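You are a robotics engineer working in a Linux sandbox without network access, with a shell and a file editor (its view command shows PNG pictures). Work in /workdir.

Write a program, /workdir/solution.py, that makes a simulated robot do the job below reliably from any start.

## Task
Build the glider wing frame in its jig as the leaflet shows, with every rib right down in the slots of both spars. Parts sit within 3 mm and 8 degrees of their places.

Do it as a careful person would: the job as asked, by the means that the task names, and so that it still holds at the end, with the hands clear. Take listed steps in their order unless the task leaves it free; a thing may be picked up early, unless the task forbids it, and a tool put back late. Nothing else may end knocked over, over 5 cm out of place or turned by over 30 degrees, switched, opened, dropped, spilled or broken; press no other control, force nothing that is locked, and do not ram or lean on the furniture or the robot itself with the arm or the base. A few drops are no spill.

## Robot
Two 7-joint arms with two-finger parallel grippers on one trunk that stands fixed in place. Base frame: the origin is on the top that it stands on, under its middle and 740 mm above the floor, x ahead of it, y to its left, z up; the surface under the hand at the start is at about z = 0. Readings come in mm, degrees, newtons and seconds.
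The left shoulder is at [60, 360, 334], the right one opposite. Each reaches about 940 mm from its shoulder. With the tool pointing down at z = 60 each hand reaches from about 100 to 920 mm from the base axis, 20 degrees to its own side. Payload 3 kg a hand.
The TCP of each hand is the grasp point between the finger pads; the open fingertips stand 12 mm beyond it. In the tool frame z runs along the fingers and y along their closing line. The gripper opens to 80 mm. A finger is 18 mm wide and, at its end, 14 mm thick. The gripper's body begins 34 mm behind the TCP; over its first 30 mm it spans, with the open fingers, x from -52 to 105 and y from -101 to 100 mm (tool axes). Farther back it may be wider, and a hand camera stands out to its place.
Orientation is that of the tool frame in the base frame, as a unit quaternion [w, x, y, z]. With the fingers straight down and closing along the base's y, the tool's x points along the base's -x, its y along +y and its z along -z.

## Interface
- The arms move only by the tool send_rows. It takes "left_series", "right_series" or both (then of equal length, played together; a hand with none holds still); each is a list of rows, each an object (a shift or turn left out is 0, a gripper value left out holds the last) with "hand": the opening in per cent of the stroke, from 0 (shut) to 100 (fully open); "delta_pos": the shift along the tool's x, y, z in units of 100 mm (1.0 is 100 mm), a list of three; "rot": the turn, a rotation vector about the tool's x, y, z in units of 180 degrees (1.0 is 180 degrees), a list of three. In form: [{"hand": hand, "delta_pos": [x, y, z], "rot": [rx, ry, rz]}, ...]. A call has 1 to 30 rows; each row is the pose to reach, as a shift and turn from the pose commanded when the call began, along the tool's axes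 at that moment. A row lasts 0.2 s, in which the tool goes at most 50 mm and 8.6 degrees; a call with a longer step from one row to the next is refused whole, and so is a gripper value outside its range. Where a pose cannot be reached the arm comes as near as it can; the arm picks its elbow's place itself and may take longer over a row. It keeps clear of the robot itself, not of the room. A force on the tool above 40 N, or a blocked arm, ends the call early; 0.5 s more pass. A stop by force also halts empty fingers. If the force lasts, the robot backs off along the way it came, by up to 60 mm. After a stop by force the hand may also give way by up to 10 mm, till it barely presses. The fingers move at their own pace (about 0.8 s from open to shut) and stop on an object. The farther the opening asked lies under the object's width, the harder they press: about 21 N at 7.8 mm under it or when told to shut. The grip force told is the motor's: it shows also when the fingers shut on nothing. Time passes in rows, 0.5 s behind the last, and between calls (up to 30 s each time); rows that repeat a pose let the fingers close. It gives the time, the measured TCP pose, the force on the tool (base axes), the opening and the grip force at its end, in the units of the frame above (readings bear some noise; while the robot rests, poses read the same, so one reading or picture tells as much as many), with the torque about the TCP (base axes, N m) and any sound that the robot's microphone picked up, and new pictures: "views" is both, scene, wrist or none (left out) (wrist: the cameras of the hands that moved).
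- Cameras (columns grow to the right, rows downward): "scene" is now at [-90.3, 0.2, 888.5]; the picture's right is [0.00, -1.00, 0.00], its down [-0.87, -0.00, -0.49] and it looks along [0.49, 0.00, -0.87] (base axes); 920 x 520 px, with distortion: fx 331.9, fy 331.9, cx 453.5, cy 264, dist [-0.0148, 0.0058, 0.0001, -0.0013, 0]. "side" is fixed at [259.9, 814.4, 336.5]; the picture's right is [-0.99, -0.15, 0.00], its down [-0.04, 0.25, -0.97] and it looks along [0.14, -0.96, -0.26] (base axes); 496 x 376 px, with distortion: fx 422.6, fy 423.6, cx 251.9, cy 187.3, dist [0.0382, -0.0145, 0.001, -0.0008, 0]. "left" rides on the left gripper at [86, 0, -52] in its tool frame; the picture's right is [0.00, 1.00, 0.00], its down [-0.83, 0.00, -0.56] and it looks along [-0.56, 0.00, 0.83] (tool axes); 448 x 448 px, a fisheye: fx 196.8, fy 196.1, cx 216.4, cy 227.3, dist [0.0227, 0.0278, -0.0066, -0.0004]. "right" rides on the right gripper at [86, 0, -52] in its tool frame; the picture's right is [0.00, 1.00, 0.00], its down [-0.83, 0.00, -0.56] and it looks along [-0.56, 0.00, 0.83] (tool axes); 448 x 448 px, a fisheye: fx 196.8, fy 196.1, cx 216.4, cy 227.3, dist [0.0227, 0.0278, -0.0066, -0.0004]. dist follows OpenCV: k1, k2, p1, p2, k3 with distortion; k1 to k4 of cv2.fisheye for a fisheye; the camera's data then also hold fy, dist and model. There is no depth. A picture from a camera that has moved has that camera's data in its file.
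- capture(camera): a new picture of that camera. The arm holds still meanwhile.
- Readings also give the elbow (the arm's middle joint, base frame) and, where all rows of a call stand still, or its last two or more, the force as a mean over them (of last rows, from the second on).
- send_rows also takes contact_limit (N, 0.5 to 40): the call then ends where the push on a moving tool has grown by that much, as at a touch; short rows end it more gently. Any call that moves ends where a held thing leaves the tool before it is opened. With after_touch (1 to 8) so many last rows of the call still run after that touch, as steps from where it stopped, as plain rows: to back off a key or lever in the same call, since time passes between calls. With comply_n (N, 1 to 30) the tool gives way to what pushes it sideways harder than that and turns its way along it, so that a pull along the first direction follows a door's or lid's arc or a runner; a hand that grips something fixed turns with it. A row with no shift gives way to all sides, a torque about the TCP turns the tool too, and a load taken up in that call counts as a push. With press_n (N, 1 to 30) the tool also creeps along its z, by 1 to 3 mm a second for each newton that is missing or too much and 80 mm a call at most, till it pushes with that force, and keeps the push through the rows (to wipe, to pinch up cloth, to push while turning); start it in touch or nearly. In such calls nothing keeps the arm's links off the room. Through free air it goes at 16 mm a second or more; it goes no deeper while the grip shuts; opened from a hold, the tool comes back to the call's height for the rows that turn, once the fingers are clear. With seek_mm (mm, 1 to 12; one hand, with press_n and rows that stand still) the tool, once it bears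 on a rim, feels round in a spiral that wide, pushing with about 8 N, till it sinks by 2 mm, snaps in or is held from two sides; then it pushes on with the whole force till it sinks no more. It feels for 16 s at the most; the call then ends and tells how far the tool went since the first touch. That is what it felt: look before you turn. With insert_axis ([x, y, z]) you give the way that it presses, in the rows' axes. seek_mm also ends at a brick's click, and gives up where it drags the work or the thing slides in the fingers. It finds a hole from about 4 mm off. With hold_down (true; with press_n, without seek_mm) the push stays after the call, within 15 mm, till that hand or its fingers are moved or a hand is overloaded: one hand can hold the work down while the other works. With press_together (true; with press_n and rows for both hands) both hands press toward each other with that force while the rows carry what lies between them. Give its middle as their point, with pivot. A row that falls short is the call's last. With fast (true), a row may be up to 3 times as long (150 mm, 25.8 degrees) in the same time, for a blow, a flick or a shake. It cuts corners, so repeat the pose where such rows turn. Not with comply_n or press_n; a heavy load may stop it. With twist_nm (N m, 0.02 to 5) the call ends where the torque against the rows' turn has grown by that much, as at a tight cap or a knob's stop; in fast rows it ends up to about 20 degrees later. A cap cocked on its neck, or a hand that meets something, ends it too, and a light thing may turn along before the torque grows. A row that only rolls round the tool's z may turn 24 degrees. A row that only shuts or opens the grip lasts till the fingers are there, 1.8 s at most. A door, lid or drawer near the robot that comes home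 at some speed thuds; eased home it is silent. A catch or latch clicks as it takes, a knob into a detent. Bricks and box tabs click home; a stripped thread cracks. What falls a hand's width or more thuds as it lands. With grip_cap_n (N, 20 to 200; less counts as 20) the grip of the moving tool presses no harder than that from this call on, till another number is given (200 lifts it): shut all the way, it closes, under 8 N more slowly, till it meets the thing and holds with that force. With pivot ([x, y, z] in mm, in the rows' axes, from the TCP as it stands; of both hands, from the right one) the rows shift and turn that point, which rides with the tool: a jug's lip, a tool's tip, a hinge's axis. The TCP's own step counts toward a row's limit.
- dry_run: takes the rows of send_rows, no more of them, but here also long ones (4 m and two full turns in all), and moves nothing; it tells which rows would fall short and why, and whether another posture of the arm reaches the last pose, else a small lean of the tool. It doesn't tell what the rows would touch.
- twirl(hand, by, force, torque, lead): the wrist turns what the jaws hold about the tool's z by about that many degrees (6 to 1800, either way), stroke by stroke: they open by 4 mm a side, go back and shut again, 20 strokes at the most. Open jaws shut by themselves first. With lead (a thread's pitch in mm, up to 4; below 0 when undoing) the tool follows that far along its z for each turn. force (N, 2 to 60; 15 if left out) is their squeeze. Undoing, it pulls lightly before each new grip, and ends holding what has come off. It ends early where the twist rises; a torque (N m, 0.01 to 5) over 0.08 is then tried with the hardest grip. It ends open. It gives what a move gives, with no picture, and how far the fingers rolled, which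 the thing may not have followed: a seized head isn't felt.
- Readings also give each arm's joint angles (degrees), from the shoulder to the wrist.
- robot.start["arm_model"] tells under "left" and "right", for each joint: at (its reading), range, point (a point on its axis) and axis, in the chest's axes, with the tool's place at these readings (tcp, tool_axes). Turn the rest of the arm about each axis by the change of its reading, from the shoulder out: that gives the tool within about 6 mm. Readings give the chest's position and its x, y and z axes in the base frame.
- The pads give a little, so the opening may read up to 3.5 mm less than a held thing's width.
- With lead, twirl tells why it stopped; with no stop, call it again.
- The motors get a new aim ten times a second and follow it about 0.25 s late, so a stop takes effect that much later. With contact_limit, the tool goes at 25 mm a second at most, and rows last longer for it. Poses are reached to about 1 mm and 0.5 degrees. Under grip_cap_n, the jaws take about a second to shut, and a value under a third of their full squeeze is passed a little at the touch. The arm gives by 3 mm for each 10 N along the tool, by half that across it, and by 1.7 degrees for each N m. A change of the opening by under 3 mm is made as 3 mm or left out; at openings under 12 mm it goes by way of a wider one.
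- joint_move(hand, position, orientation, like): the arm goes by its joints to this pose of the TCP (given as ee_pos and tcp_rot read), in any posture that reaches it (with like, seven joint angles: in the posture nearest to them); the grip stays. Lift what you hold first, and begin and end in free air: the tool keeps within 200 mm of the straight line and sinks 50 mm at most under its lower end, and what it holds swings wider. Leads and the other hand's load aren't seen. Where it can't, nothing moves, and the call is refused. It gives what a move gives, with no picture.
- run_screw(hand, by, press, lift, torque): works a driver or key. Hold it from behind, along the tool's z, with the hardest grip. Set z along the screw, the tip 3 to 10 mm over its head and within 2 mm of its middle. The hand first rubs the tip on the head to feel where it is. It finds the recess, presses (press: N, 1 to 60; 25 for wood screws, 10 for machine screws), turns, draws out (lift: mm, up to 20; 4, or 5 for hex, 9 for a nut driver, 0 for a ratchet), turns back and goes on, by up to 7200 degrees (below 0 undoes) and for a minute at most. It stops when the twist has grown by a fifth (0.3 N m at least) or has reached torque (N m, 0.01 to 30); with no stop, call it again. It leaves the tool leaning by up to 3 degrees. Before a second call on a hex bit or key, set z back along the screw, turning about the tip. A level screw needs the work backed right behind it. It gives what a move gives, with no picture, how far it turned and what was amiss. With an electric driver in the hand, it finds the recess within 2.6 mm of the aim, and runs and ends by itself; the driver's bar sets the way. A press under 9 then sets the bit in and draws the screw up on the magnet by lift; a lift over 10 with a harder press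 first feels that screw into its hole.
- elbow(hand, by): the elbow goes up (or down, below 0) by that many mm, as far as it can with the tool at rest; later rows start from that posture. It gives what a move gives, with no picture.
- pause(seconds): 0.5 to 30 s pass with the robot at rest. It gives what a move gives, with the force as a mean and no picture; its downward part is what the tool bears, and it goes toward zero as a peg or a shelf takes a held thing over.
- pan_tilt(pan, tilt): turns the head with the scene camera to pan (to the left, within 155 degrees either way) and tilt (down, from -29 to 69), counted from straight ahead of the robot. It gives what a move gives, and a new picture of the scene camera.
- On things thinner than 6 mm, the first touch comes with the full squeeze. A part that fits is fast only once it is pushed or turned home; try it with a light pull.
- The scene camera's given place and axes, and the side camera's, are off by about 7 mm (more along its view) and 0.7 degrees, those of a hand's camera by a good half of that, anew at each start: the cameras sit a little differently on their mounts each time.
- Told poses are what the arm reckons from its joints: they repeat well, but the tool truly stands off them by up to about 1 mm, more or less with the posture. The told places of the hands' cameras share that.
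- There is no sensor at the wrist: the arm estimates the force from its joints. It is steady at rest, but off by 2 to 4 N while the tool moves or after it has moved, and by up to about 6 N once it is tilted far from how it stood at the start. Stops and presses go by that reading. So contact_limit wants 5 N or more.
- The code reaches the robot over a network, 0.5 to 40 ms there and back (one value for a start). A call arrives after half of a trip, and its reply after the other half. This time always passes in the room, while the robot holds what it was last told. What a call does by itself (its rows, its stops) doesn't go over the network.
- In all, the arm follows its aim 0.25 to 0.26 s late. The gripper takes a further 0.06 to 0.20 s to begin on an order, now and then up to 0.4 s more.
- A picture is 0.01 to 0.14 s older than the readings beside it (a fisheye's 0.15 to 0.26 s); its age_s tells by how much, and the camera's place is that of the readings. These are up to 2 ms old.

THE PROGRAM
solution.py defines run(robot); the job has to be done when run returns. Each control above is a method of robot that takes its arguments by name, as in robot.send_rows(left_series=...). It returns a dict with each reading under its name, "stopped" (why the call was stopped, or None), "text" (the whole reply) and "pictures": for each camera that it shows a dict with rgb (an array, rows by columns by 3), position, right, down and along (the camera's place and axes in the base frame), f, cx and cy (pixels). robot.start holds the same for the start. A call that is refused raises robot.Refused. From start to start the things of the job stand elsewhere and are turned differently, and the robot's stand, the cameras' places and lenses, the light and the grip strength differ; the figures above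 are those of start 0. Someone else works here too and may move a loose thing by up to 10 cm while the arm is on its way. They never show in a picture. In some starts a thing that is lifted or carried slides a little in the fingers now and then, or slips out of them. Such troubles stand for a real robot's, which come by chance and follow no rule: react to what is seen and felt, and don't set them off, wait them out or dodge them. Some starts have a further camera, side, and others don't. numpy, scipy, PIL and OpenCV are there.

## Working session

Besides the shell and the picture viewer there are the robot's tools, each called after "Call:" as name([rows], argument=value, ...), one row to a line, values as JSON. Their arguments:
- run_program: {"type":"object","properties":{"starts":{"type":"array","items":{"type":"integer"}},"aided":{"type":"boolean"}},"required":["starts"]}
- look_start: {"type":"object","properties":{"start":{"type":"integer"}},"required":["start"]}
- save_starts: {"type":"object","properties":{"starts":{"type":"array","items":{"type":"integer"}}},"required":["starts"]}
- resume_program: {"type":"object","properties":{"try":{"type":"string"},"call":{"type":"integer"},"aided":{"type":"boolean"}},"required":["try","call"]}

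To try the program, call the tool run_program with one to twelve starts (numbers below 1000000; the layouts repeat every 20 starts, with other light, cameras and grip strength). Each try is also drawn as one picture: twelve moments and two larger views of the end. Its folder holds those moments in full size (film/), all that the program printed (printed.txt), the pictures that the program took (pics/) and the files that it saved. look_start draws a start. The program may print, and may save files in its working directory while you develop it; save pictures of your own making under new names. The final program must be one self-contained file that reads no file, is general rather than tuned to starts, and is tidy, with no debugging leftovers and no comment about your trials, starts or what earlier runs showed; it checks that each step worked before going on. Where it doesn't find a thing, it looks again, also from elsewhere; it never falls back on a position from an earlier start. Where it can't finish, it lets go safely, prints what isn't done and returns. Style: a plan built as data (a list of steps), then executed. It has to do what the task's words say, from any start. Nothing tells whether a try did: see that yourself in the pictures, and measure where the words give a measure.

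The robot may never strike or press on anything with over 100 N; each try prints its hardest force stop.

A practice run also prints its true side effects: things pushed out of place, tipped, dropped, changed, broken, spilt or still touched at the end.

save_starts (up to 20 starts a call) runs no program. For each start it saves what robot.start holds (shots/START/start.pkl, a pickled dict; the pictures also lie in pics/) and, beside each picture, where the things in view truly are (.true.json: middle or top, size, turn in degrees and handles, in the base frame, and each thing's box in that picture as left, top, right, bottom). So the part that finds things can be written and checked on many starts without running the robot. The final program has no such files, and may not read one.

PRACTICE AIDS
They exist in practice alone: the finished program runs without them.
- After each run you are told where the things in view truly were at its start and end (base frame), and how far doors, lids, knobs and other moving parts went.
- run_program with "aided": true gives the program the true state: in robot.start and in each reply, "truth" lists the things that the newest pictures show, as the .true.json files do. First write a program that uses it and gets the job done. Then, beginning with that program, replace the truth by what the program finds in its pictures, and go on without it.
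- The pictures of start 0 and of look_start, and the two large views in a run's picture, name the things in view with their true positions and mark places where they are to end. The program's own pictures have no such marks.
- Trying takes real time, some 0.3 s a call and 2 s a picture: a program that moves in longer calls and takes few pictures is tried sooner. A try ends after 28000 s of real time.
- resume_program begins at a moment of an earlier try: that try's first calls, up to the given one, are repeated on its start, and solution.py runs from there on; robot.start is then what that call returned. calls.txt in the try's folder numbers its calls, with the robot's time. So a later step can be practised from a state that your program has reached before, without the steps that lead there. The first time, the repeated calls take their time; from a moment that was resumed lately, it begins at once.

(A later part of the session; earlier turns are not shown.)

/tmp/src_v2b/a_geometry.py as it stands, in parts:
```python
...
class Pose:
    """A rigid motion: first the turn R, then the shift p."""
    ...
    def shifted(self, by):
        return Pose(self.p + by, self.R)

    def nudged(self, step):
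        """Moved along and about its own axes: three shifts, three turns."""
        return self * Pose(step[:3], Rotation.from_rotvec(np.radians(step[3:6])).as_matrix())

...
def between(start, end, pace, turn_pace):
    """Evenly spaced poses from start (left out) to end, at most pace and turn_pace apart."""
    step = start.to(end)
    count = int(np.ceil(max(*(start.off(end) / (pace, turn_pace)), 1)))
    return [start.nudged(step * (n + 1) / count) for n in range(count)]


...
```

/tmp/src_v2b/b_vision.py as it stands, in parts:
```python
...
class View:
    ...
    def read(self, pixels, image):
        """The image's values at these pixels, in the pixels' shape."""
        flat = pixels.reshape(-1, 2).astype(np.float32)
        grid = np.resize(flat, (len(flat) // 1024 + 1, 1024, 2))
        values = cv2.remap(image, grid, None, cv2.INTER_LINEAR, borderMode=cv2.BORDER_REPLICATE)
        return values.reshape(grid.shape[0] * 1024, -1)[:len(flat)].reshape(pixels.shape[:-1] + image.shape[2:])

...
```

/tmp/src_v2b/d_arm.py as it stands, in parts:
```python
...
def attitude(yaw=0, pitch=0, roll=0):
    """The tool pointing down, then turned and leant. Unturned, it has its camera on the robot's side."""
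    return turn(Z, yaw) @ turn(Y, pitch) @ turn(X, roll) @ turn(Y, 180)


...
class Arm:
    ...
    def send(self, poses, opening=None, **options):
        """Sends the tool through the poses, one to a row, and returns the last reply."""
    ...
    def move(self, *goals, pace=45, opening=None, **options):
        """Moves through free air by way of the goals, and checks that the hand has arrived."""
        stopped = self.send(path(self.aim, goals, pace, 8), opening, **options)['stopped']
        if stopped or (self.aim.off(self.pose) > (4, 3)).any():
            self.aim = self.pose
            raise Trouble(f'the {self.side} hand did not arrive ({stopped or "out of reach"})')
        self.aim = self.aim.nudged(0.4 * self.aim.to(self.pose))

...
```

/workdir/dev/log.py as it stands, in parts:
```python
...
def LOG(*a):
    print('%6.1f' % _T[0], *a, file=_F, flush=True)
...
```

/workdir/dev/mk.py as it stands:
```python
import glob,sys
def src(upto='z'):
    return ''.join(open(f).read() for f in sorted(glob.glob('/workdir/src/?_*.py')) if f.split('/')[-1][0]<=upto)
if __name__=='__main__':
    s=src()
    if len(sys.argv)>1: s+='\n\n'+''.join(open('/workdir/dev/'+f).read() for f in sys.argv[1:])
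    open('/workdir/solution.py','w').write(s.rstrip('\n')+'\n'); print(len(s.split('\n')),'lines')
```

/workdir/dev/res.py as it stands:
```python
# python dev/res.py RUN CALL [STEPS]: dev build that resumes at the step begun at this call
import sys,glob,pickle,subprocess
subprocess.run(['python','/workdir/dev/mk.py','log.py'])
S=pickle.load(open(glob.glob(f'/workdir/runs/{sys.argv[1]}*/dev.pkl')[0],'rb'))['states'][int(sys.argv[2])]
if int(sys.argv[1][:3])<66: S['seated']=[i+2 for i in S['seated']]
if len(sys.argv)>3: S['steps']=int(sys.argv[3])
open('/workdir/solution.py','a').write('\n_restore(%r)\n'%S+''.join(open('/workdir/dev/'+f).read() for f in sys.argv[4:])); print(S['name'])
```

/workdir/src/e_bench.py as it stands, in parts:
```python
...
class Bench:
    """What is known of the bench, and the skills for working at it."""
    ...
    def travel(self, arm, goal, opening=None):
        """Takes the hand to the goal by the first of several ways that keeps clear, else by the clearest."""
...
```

```bash
cd /workdir && cat > dev/t57.py <<'E'
import glob,re
import numpy as np
R=[]
for f in sorted(glob.glob('runs/0[4-9]*/log.txt')):
    L=open(f).read().split('\n')
    for i,l in enumerate(L):
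        if '  level' not in l or 'FORCED' in ''.join(L[max(i-8,0):i]): continue
        P=[];tilt=0
        for l2 in L[i+1:]:
            if 'level' in l2 or 'STEP' in l2 or 'TROUBLE' in l2: break
            m=re.search(r'press (\d+),(-?\d+) -> (-?[\d.]+) \| (.*) \| xy \[(.*)\]',l2)
            if m: P.append((int(m[1]),int(m[2]),float(m[3]),[tuple(map(float,x.split('/'))) for x in m[4].split()],np.array(m[5].split(),float)))
            m=re.search(r'moved main spar.* (\d+)$',l2)
            if m: tilt=max(tilt,int(m[1]))
        k=[j for j,p in enumerate(P) if p[0]>300]
        if not k or k[0]==0 or len(P)<k[0]+3: continue
        k=k[0]; held=P[k-1]; fr=np.median([x[1] for x in P[0][3] if 10.5<x[0]<16] or [np.nan])
        R.append((f[5:17],held[1],fr,held[2],held[4][0],P[k][2],max(x[1] for x in P[k][3]),P[k][4][0],P[k+1][2],len(P)-k,tilt))
print(len(R))
for r in R:
    if r[2]>=11 or r[8]>1.4 or r[7]>1.5 or r[10]: print('%s y%4d fric %4.0f held %.1f dx %.1f | rear %.1f F %2.0f dx %.1f | main %.1f n %d tilt %d'%r)
print(np.nanpercentile([r[2] for r in R],[10,50,75,90,97]))
E
python dev/t57.py
```

```text
245
041_start19/ y  35 fric   12 held 4.5 dx -0.5 | rear 6.4 F 20 dx 1.9 | main 0.8 n 3 tilt 0
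043_start22/ y -76 fric    5 held 5.6 dx -0.2 | rear 1.8 F  5 dx 0.1 | main -0.2 n 3 tilt 7
043_start22/ y-196 fric   12 held 1.1 dx -0.3 | rear 2.9 F 14 dx 2.1 | main 2.7 n 5 tilt 7
043_start22/ y-253 fric   16 held 4.2 dx 0.3 | rear 2.5 F  2 dx 0.3 | main -0.2 n 3 tilt 1
043_start23/ y -86 fric    4 held 5.1 dx 0.3 | rear 3.0 F  7 dx -0.2 | main 0.3 n 3 tilt 6
043_start25/ y-144 fric   11 held 4.6 dx 0.2 | rear 0.8 F 12 dx -0.1 | main -0.1 n 3 tilt 0
043_start25/ y  35 fric   10 held 5.0 dx -0.1 | rear 2.5 F  5 dx 0.3 | main 1.4 n 5 tilt 8
043_start25/ y  92 fric   15 held 4.8 dx 0.0 | rear 3.0 F  2 dx -0.0 | main 0.3 n 3 tilt 2
043_start27/ y-146 fric   13 held 4.9 dx -0.0 | rear 2.8 F  4 dx -0.1 | main 0.4 n 3 tilt 0
043_start27/ y  34 fric    8 held 4.5 dx 0.0 | rear 2.4 F 10 dx -0.7 | main -0.1 n 3 tilt 6
043_start27/ y  98 fric   15 held 6.0 dx 0.4 | rear 2.3 F  2 dx -0.7 | main 0.2 n 3 tilt 0
048_start13/ y  35 fric   12 held 3.7 dx 0.6 | rear 1.0 F 14 dx -1.0 | main -0.2 n 3 tilt 0
048_start16/ y-145 fric    8 held 4.5 dx -0.0 | rear 3.0 F  8 dx 0.6 | main 0.2 n 3 tilt 6
048_start16/ y  34 fric   12 held 5.6 dx -0.3 | rear 2.5 F  2 dx -0.6 | main -0.1 n 3 tilt 0
048_start5/l y  35 fric   11 held 4.6 dx 0.0 | rear 2.2 F 15 dx 2.6 | main 3.8 n 5 tilt 6
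049_start0/l y-205 fric   13 held 5.1 dx -0.1 | rear 1.7 F  7 dx -0.3 | main 0.1 n 3 tilt 6
049_start0/l y  95 fric   10 held 4.9 dx -0.3 | rear 2.4 F  6 dx 0.8 | main 2.7 n 5 tilt 8
051_start22/ y-198 fric   14 held 6.1 dx 0.3 | rear 2.0 F  7 dx 0.2 | main -0.1 n 3 tilt 4
051_start22/ y -16 fric   11 held 4.4 dx 0.1 | rear 3.1 F  7 dx 0.5 | main 2.1 n 5 tilt 7
051_start22/ y-255 fric   11 held 5.5 dx 0.1 | rear 2.5 F  3 dx 0.3 | main 0.5 n 3 tilt 0
051_start22/ y  44 fric    5 held 5.0 dx -0.1 | rear 2.6 F  6 dx 0.7 | main 0.6 n 3 tilt 8
051_start24/ y -26 fric    4 held 6.2 dx 0.3 | rear 2.4 F  2 dx 0.5 | main 0.3 n 3 tilt 6
051_start24/ y  35 fric   12 held 4.2 dx -0.4 | rear 0.9 F 14 dx -0.9 | main 0.2 n 3 tilt 0
051_start24/ y-205 fric   10 held 5.1 dx -0.3 | rear 2.0 F 12 dx 3.2 | main -0.4 n 3 tilt 11
051_start26/ y -25 fric    7 held 3.9 dx 0.2 | rear 2.3 F  5 dx 1.5 | main 0.6 n 3 tilt 6
051_start26/ y-146 fric   14 held 5.2 dx 0.0 | rear 1.4 F 16 dx 1.1 | main 1.4 n 3 tilt 0
051_start26/ y-205 fric   11 held 4.3 dx -0.2 | rear 3.2 F 10 dx 3.2 | main 0.6 n 3 tilt 12
051_start26/ y  94 fric   11 held 3.8 dx 0.0 | rear 3.0 F  9 dx 0.9 | main 3.8 n 5 tilt 0
051_start28/ y-255 fric   10 held 5.4 dx -0.1 | rear 1.3 F  8 dx 0.2 | main -0.2 n 3 tilt 6
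051_start28/ y  46 fric    6 held 4.6 dx -0.5 | rear 1.6 F  3 dx 0.1 | main 0.4 n 3 tilt 6
051_start29/ y -24 fric   11 held 5.6 dx -0.1 | rear 2.0 F  4 dx -0.0 | main -0.1 n 3 tilt 0
051_start29/ y-145 fric   13 held 5.7 dx 0.1 | rear 2.1 F  1 dx -0.0 | main -0.3 n 3 tilt 0
051_start29/ y  35 fric   12 held 6.1 dx 0.1 | rear 2.3 F 17 dx 0.6 | main -0.1 n 3 tilt 0
051_start29/ y-206 fric    8 held 4.8 dx -0.1 | rear 1.6 F  7 dx 0.7 | main -0.1 n 3 tilt 6
051_start29/ y  95 fric   11 held 4.3 dx -0.6 | rear 2.9 F  8 dx 2.2 | main -0.1 n 3 tilt 10
051_start30/ y  34 fric   11 held 5.2 dx -0.2 | rear 1.6 F 14 dx -0.7 | main 0.3 n 3 tilt 0
051_start31/ y-145 fric   12 held 5.9 dx 0.1 | rear 0.5 F 12 dx -0.7 | main -0.4 n 3 tilt 0
051_start31/ y  34 fric    6 held 5.1 dx 0.2 | rear 2.9 F  8 dx 0.0 | main 3.2 n 5 tilt 6
051_start31/ y-205 fric    8 held 5.9 dx -0.1 | rear 2.0 F  9 dx 2.6 | main 3.8 n 5 tilt 0
051_start31/ y  95 fric   12 held 6.0 dx -0.6 | rear 2.3 F  3 dx -0.3 | main -0.1 n 3 tilt 0
051_start32/ y  34 fric   14 held 5.5 dx 0.1 | rear 1.7 F 16 dx 2.1 | main -0.4 n 3 tilt 8
051_start32/ y-204 fric    8 held 5.5 dx -0.5 | rear 2.6 F  9 dx 2.4 | main -0.4 n 3 tilt 13
051_start35/ y-145 fric   14 held 5.8 dx 0.1 | rear 2.3 F  2 dx -0.5 | main -0.6 n 3 tilt 0
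051_start35/ y  36 fric   10 held 5.6 dx -0.3 | rear 2.0 F  2 dx -0.0 | main -0.2 n 3 tilt 6
051_start35/ y  96 fric   12 held 5.5 dx -0.5 | rear 2.1 F  3 dx -0.6 | main -0.1 n 3 tilt 0
051_start36/ y-145 fric   12 held 5.8 dx 0.1 | rear 1.8 F -0 dx -0.5 | main -0.8 n 3 tilt 0
051_start8/l y -15 fric   11 held 4.7 dx 0.4 | rear 2.6 F 11 dx 0.7 | main -0.9 n 3 tilt 6
051_start8/l y-244 fric   14 held 12.5 dx 0.2 | rear 7.5 F 21 dx 0.8 | main 9.0 n 7 tilt 13
052_start8/l y-256 fric   14 held 4.7 dx 0.1 | rear 2.8 F  4 dx 0.6 | main 1.0 n 3 tilt 0
052_start8/l y  44 fric   11 held 5.4 dx -0.1 | rear 1.7 F  1 dx -0.2 | main -0.6 n 3 tilt 0
053_start24/ y-145 fric   12 held 3.4 dx -0.3 | rear 2.8 F  5 dx 1.9 | main 3.0 n 5 tilt 6
053_start24/ y  35 fric   12 held 6.1 dx -0.2 | rear 2.8 F 14 dx 2.2 | main 3.7 n 5 tilt 0
053_start25/ y-145 fric   10 held 3.5 dx -0.1 | rear 2.5 F  8 dx 2.3 | main 3.1 n 7 tilt 7
053_start25/ y  35 fric   10 held 5.2 dx -0.3 | rear 3.2 F 12 dx 1.1 | main 4.6 n 5 tilt 0
053_start27/ y-145 fric   15 held 5.0 dx 0.2 | rear 1.9 F  1 dx -0.2 | main -0.3 n 3 tilt 0
053_start27/ y-205 fric   10 held 5.2 dx -0.0 | rear 2.4 F  6 dx 0.1 | main -0.0 n 3 tilt 6
053_start32/ y-144 fric   11 held 3.8 dx 0.2 | rear 2.7 F  6 dx 2.0 | main 3.3 n 7 tilt 8
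053_start34/ y-195 fric   11 held 5.9 dx 0.4 | rear 2.7 F  3 dx 0.1 | main -0.2 n 3 tilt 0
053_start34/ y -15 fric   14 held 5.9 dx -0.1 | rear 2.4 F  8 dx -0.5 | main 0.4 n 3 tilt 6
053_start34/ y-254 fric   13 held 5.0 dx -0.0 | rear 2.4 F  4 dx 1.4 | main 0.2 n 3 tilt 0
053_start34/ y  45 fric   11 held 4.2 dx -0.4 | rear 1.0 F  9 dx 0.5 | main 0.4 n 3 tilt 6
053_start37/ y -86 fric    8 held 3.7 dx -0.1 | rear 2.1 F  4 dx -0.6 | main -0.1 n 3 tilt 6
053_start37/ y -26 fric    5 held 4.3 dx -0.0 | rear 3.2 F 13 dx 0.2 | main 0.5 n 3 tilt 6
053_start37/ y-146 fric   14 held 3.7 dx -0.7 | rear 2.7 F  7 dx 1.7 | main 3.3 n 5 tilt 8
053_start37/ y-206 fric   11 held 6.1 dx -0.2 | rear 2.9 F  4 dx -0.5 | main 0.5 n 3 tilt 2
053_start37/ y  95 fric    8 held 4.5 dx -0.5 | rear 2.0 F  6 dx -1.1 | main 0.3 n 3 tilt 8
053_start39/ y  34 fric   12 held 5.1 dx 0.5 | rear 2.3 F 10 dx -0.2 | main 0.7 n 3 tilt 0
053_start39/ y-206 fric   13 held 3.9 dx -0.5 | rear 0.7 F 13 dx -0.9 | main -0.2 n 3 tilt 6
053_start40/ y-145 fric   13 held 3.7 dx 0.0 | rear 1.7 F  1 dx -0.7 | main -0.7 n 3 tilt 0
053_start43/ y-145 fric   14 held 6.1 dx 0.1 | rear 0.7 F 16 dx -1.2 | main -0.3 n 3 tilt 0
053_start43/ y-205 fric   13 held 4.7 dx -0.5 | rear 2.4 F 12 dx 3.0 | main 0.1 n 3 tilt 13
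053_start46/ y  37 fric   16 held 3.6 dx 0.2 | rear 0.7 F  6 dx -0.6 | main 0.4 n 3 tilt 0
053_start46/ y-205 fric   10 held 6.2 dx -0.1 | rear 2.0 F  5 dx -0.2 | main 0.4 n 3 tilt 8
053_start46/ y  98 fric   10 held 3.5 dx -0.1 | rear 2.5 F  4 dx 0.8 | main 0.6 n 3 tilt 2
053_start50/ y-205 fric   12 held 4.7 dx -0.1 | rear 2.1 F  1 dx -0.3 | main 0.2 n 3 tilt 0
053_start50/ y  95 fric   12 held 5.5 dx 0.1 | rear 2.0 F  3 dx -0.6 | main 0.1 n 3 tilt 0
059_start76/ y -25 fric    6 held 4.5 dx -0.3 | rear 2.3 F  8 dx 0.1 | main 2.1 n 7 tilt 0
059_start76/ y  34 fric    9 held 5.7 dx 0.1 | rear 2.7 F 12 dx -0.2 | main 1.9 n 7 tilt 0
059_start76/ y-206 fric   10 held 4.4 dx -0.6 | rear 3.1 F  9 dx 0.5 | main 1.8 n 5 tilt 5
059_start76/ y  95 fric    1 held 5.6 dx 0.3 | rear 2.8 F  1 dx 0.2 | main 2.1 n 7 tilt 0
069_start67/ y  35 fric   17 held 4.7 dx -0.3 | rear 0.8 F 16 dx 0.1 | main -0.0 n 3 tilt 0
069_start67/ y-205 fric    9 held 5.6 dx -0.1 | rear 2.7 F  6 dx 0.4 | main -0.2 n 3 tilt 6
069_start67/ y  96 fric   12 held 5.2 dx -0.4 | rear 0.3 F  7 dx -0.5 | main 0.2 n 3 tilt 8
069_start76/ y -22 fric    5 held 4.2 dx 0.5 | rear 1.8 F  7 dx 0.2 | main 2.5 n 5 tilt 9
069_start76/ y-144 fric   10 held 5.8 dx -0.0 | rear 3.2 F  5 dx 1.6 | main 2.8 n 5 tilt 0
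069_start76/ y  38 fric   16 held 5.2 dx 0.1 | rear 2.8 F  3 dx 0.6 | main -0.5 n 3 tilt 0
069_start76/ y  93 fric    5 held 6.0 dx 0.3 | rear 3.0 F  2 dx 0.0 | main -0.1 n 3 tilt 8
075_start16/ y -37 fric    3 held 7.9 dx 0.7 | rear 6.4 F 21 dx 1.1 | main 9.8 n 7 tilt 0
075_start16/ y -22 fric    4 held 7.5 dx 0.5 | rear 12.1 F 24 dx 0.5 | main 3.9 n 7 tilt 0
075_start56/ y -25 fric    6 held 3.5 dx 0.2 | rear 3.1 F  3 dx 0.8 | main 3.3 n 5 tilt 8
075_start56/ y  34 fric    6 held 5.1 dx 0.3 | rear 2.8 F  7 dx -0.1 | main -0.0 n 3 tilt 8
075_start56/ y-205 fric    9 held 5.7 dx 0.0 | rear 1.9 F  6 dx -0.8 | main 0.3 n 3 tilt 7
075_start76/ y-205 fric    8 held 5.2 dx -0.1 | rear 2.6 F  5 dx 0.5 | main 2.2 n 5 tilt 6
075_start76/ y  96 fric   13 held 5.4 dx -0.3 | rear 3.1 F  4 dx 0.8 | main -0.2 n 3 tilt 0
080_start16/ y  34 fric   11 held 4.4 dx 0.3 | rear 1.2 F 12 dx 0.0 | main -0.3 n 3 tilt 0
080_start16/ y-205 fric   10 held 4.8 dx -0.1 | rear 2.5 F  4 dx -0.1 | main 0.2 n 3 tilt 6
080_start16/ y  96 fric   20 held 4.0 dx -0.0 | rear 2.3 F 10 dx 3.0 | main -0.0 n 3 tilt 10
080_start44/ y -85 fric    6 held 4.9 dx 0.2 | rear 2.6 F  3 dx 0.2 | main -0.3 n 3 tilt 7
080_start44/ y  34 fric   17 held 5.2 dx 0.2 | rear 3.0 F 17 dx 3.3 | main 5.1 n 7 tilt 12
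080_start44/ y-205 fric   12 held 5.0 dx -0.6 | rear 3.1 F 11 dx 2.5 | main 4.5 n 7 tilt 0
080_start44/ y  94 fric   11 held 5.8 dx 0.4 | rear 2.5 F 10 dx 2.6 | main 4.3 n 5 tilt 0
080_start45/ y -25 fric    5 held 5.3 dx -0.1 | rear 2.3 F  7 dx 1.3 | main -0.0 n 3 tilt 6
080_start45/ y-145 fric   15 held 5.1 dx 0.0 | rear 1.7 F 12 dx 0.0 | main -0.1 n 3 tilt 0
080_start45/ y  34 fric   16 held 3.5 dx -0.3 | rear 1.0 F 10 dx -0.7 | main -0.0 n 3 tilt 7
080_start45/ y  94 fric    7 held 5.0 dx -0.1 | rear 2.2 F  0 dx 0.2 | main 0.2 n 3 tilt 1
080_start47/ y -86 fric    8 held 3.7 dx 0.8 | rear 2.3 F  5 dx -0.6 | main -0.3 n 3 tilt 6
080_start47/ y-146 fric   12 held 6.0 dx 0.3 | rear 1.6 F 13 dx -0.5 | main -0.2 n 3 tilt 6
080_start47/ y  35 fric    7 held 5.3 dx 0.1 | rear 2.8 F  8 dx 1.1 | main 3.5 n 5 tilt 0
080_start48/ y -75 fric    6 held 5.5 dx -0.0 | rear 3.1 F  4 dx 1.1 | main -0.0 n 3 tilt 7
080_start48/ y -15 fric   13 held 5.6 dx 0.3 | rear 3.1 F 11 dx 2.5 | main 4.0 n 7 tilt 0
080_start48/ y-255 fric    5 held 5.4 dx 0.0 | rear 2.7 F  8 dx 2.2 | main 0.1 n 3 tilt 0
[ 4.5  8.  11.  13.  15. ]
```

```bash
cd /workdir && cat > dev/o_rack.py <<'E'

ATTEMPTS = 1
def _rack(b, kind, seat):
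    arm = b.last_arm
    outline = kind.shape.points[:, ::2]; x = -5
    under = outline[np.abs(outline[:, 0] - x) < 9]
    tips = b.jig * seat * Pose((x, 5.5, (under[:, 1] + np.tan(np.radians(10)) * (under[:, 0] - x)).max()), attitude(0, 10))
    home = tips.nudged((0, 0, -12, 0, 0, 0))
    def tell(tag, r):
        T = [t for t in r.get('truth') or [] if t['centre'][0] < 330 and ('spar' in t['name'] or ('rib' in t['name'] and abs(t['centre'][1] - home.p[1]) < 80))]
        LOG(tag, (arm.pose.p - home.p).round(1), r[arm.side + '_force'], [(t['name'][:4], t['centre'], t['tilt']) for t in T])
    b.travel(arm, home.shifted(45 * Z), 0)
    arm.move(home.shifted(8 * Z), pace=8)
    tell('look', arm.send([arm.aim] * 2, views='wrist'))
    for z in (4, 1, -2, -4):
        tell('down', arm.send(between(arm.aim, home.shifted(z * Z), 1, 8)))
    for dx in (-1, -2, -3, -4, -5, -6):
        tell('drag %d' % dx, arm.send([home.shifted((dx, 0, -4))] * 2))
    arm.move(home.shifted(30 * Z), pace=5)
    tell('look', arm.send([arm.aim] * 2, views='wrist'))
Bench.slot_in = _rack
E
python dev/res.py 080_start44 454 1 o_rack.py; grep -E " 617\.7 s" runs/080_start44/calls.txt
```

```text
1863 lines
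left white rib into both spars
454 617.7 s pan_tilt
```

Call:
resume_program(try="080_start44", call=454, aided=true)

```text
start 44: the program ran to its end; ended at 640 s after 17 calls; force stops 0; side effects: none; picture: runs/081_start44/film.png
truly, at the start (base frame, mm): main spar middle [521.0, -55.0, 20.0], turned -90.0 degrees; rear spar middle [485.0, -55.0, 17.0], turned -90.0 degrees; wing rib middle [367.0, 290.0, 22.0], turned -90.0 degrees; wing rib middle [375.0, 245.0, 24.0], turned -90.0 degrees; wing rib middle [371.0, 200.0, 23.0], turned -90.0 degrees; wing rib middle [371.0, -310.0, 23.0], turned -90.0 degrees; wing rib middle [367.0, -355.0, 22.0], turned -90.0 degrees; wing rib middle [375.0, -400.0, 24.0], turned -90.0 degrees; carbon tube middle [449.0, -55.0, 14.0], turned -90.0 degrees; servo saddle middle [674.0, -320.0, 20.0], turned 94.0 degrees; leaflet middle [645.0, -64.0, 133.0], turned -88.0 degrees; balsa carton middle [500.0, 420.0, 30.0], turned 0.0 degrees
truly, at the end (base frame, mm): main spar middle [255.0, -55.0, 19.0], turned -90.0 degrees; rear spar middle [317.0, -55.0, 16.0], turned -90.0 degrees; wing rib middle [367.0, 290.0, 22.0], turned -90.0 degrees; wing rib middle [295.0, -85.0, 27.0], turned -90.0 degrees; wing rib middle [291.0, -145.0, 24.0], turned -90.0 degrees; wing rib middle [290.0, 35.0, 31.0], turned -90.0 degrees; wing rib middle [367.0, -355.0, 22.0], turned -90.0 degrees; wing rib middle [295.0, -25.0, 25.0], turned -90.0 degrees; carbon tube middle [449.0, -55.0, 14.0], turned -90.0 degrees; balsa carton middle [500.0, 420.0, 30.0], turned 0.0 degrees; leaflet middle [645.0, -64.0, 133.0], turned -88.0 degrees; clip-in motor middle [524.0, 666.0, 35.0], turned -90.0 degrees
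The wing frame is built.
```

```bash
cd /workdir; grep -vE "refine|lines|stock|grasp|leaflet " runs/081_start44/log.txt | tail -40; cat dev/o_rack.py; ls src; wc -l src/*
```

```text
   0.0 STEP left white rib into both spars call 0 cpu 1
 626.0 look [-0.8  0.3  9. ] [1.2, 1.5, -0.4] [('main', [256.0, -55.0, 19.0], 7), ('rear', [317.0, -55.0, 16.0], 0), ('wing', [291.0, 34.0, 29.0], 2), ('wing', [295.0, -26.0, 27.0], 2)]
 627.6 down [-0.7  0.8  4.9] [0.9, 1.2, 1.5] [('main', [256.0, -55.0, 19.0], 7), ('rear', [317.0, -55.0, 16.0], 0), ('wing', [291.0, 34.0, 29.0], 2), ('wing', [295.0, -26.0, 27.0], 2)]
 628.9 down [-0.1  0.9  4.5] [-0.2, -0.6, 9.0] [('main', [256.0, -55.0, 19.0], 8), ('rear', [317.0, -55.0, 16.0], 0), ('wing', [291.0, 35.0, 28.0], 0), ('wing', [295.0, -25.0, 25.0], 0)]
 630.2 down [0.1 1.1 4.3] [-1.8, -0.3, 16.5] [('main', [256.0, -55.0, 19.0], 9), ('rear', [317.0, -55.0, 16.0], 0), ('wing', [292.0, 35.0, 27.0], 0), ('wing', [295.0, -25.0, 25.0], 0)]
 631.1 down [0.1 1.3 4.1] [-2.9, -1.5, 22.0] [('main', [256.0, -55.0, 19.0], 9), ('rear', [317.0, -55.0, 16.0], 0), ('wing', [292.0, 35.0, 27.0], 0), ('wing', [295.0, -25.0, 25.0], 0)]
 632.1 drag -1 [-0.1  1.4  4.1] [-0.9, -1.1, 21.6] [('main', [256.0, -55.0, 19.0], 9), ('rear', [317.0, -55.0, 16.0], 0), ('wing', [292.0, 35.0, 27.0], 0), ('wing', [295.0, -25.0, 25.0], 0)]
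 633.0 drag -2 [-0.4  1.6  4.2] [0.0, -1.3, 21.5] [('main', [256.0, -55.0, 19.0], 8), ('rear', [317.0, -55.0, 16.0], 0), ('wing', [291.0, 35.0, 28.0], 1), ('wing', [295.0, -25.0, 25.0], 0)]
 633.9 drag -3 [-0.9  1.7  4.2] [1.0, -0.1, 20.9] [('main', [256.0, -55.0, 19.0], 7), ('rear', [317.0, -55.0, 16.0], 0), ('wing', [291.0, 35.0, 29.0], 2), ('wing', [295.0, -25.0, 26.0], 1)]
 634.8 drag -4 [-1.7  1.8  4.1] [2.2, -0.2, 20.6] [('main', [256.0, -55.0, 19.0], 6), ('rear', [317.0, -55.0, 16.0], 0), ('wing', [291.0, 35.0, 29.0], 3), ('wing', [295.0, -25.0, 26.0], 1)]
 635.8 drag -5 [-3.   2.   4.2] [1.5, 0.1, 20.5] [('main', [255.0, -54.0, 19.0], 3), ('rear', [317.0, -54.0, 16.0], 0), ('wing', [290.0, 35.0, 31.0], 5), ('wing', [295.0, -24.0, 26.0], 1)]
 636.7    !! moved main spar [256.0, -55.0, 19.0] -90.0 -> [255.0, -54.0, 19.0] -90.0 1
 636.7 drag -6 [-3.9  1.9  4.1] [1.9, -0.3, 19.8] [('main', [255.0, -54.0, 19.0], 1), ('rear', [317.0, -54.0, 16.0], 0), ('wing', [289.0, 36.0, 32.0], 7), ('wing', [294.0, -24.0, 26.0], 1)]
 639.5 look [-0.4  0.4 30.1] [-1.1, 2.3, -0.7] [('main', [255.0, -55.0, 19.0], 2), ('rear', [317.0, -55.0, 16.0], 0), ('wing', [290.0, 35.0, 31.0], 6), ('wing', [295.0, -25.0, 25.0], 0)]
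 639.5 END cpu 1

ATTEMPTS = 1
def _rack(b, kind, seat):
    arm = b.last_arm
    outline = kind.shape.points[:, ::2]; x = -5
    under = outline[np.abs(outline[:, 0] - x) < 9]
    tips = b.jig * seat * Pose((x, 5.5, (under[:, 1] + np.tan(np.radians(10)) * (under[:, 0] - x)).max()), attitude(0, 10))
    home = tips.nudged((0, 0, -12, 0, 0, 0))
    def tell(tag, r):
        T = [t for t in r.get('truth') or [] if t['centre'][0] < 330 and ('spar' in t['name'] or ('rib' in t['name'] and abs(t['centre'][1] - home.p[1]) < 80))]
        LOG(tag, (arm.pose.p - home.p).round(1), r[arm.side + '_force'], [(t['name'][:4], t['centre'], t['tilt']) for t in T])
    b.travel(arm, home.shifted(45 * Z), 0)
    arm.move(home.shifted(8 * Z), pace=8)
    tell('look', arm.send([arm.aim] * 2, views='wrist'))
    for z in (4, 1, -2, -4):
        tell('down', arm.send(between(arm.aim, home.shifted(z * Z), 1, 8)))
    for dx in (-1, -2, -3, -4, -5, -6):
        tell('drag %d' % dx, arm.send([home.shifted((dx, 0, -4))] * 2))
    arm.move(home.shifted(30 * Z), pace=5)
    tell('look', arm.send([arm.aim] * 2, views='wrist'))
Bench.slot_in = _rack
a_geometry.py
b_vision.py
c_kit.py
d_arm.py
e_bench.py
f_plan.py
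  203 src/a_geometry.py
  347 src/b_vision.py
  212 src/c_kit.py
  175 src/d_arm.py
  742 src/e_bench.py
   54 src/f_plan.py
 1733 total
```

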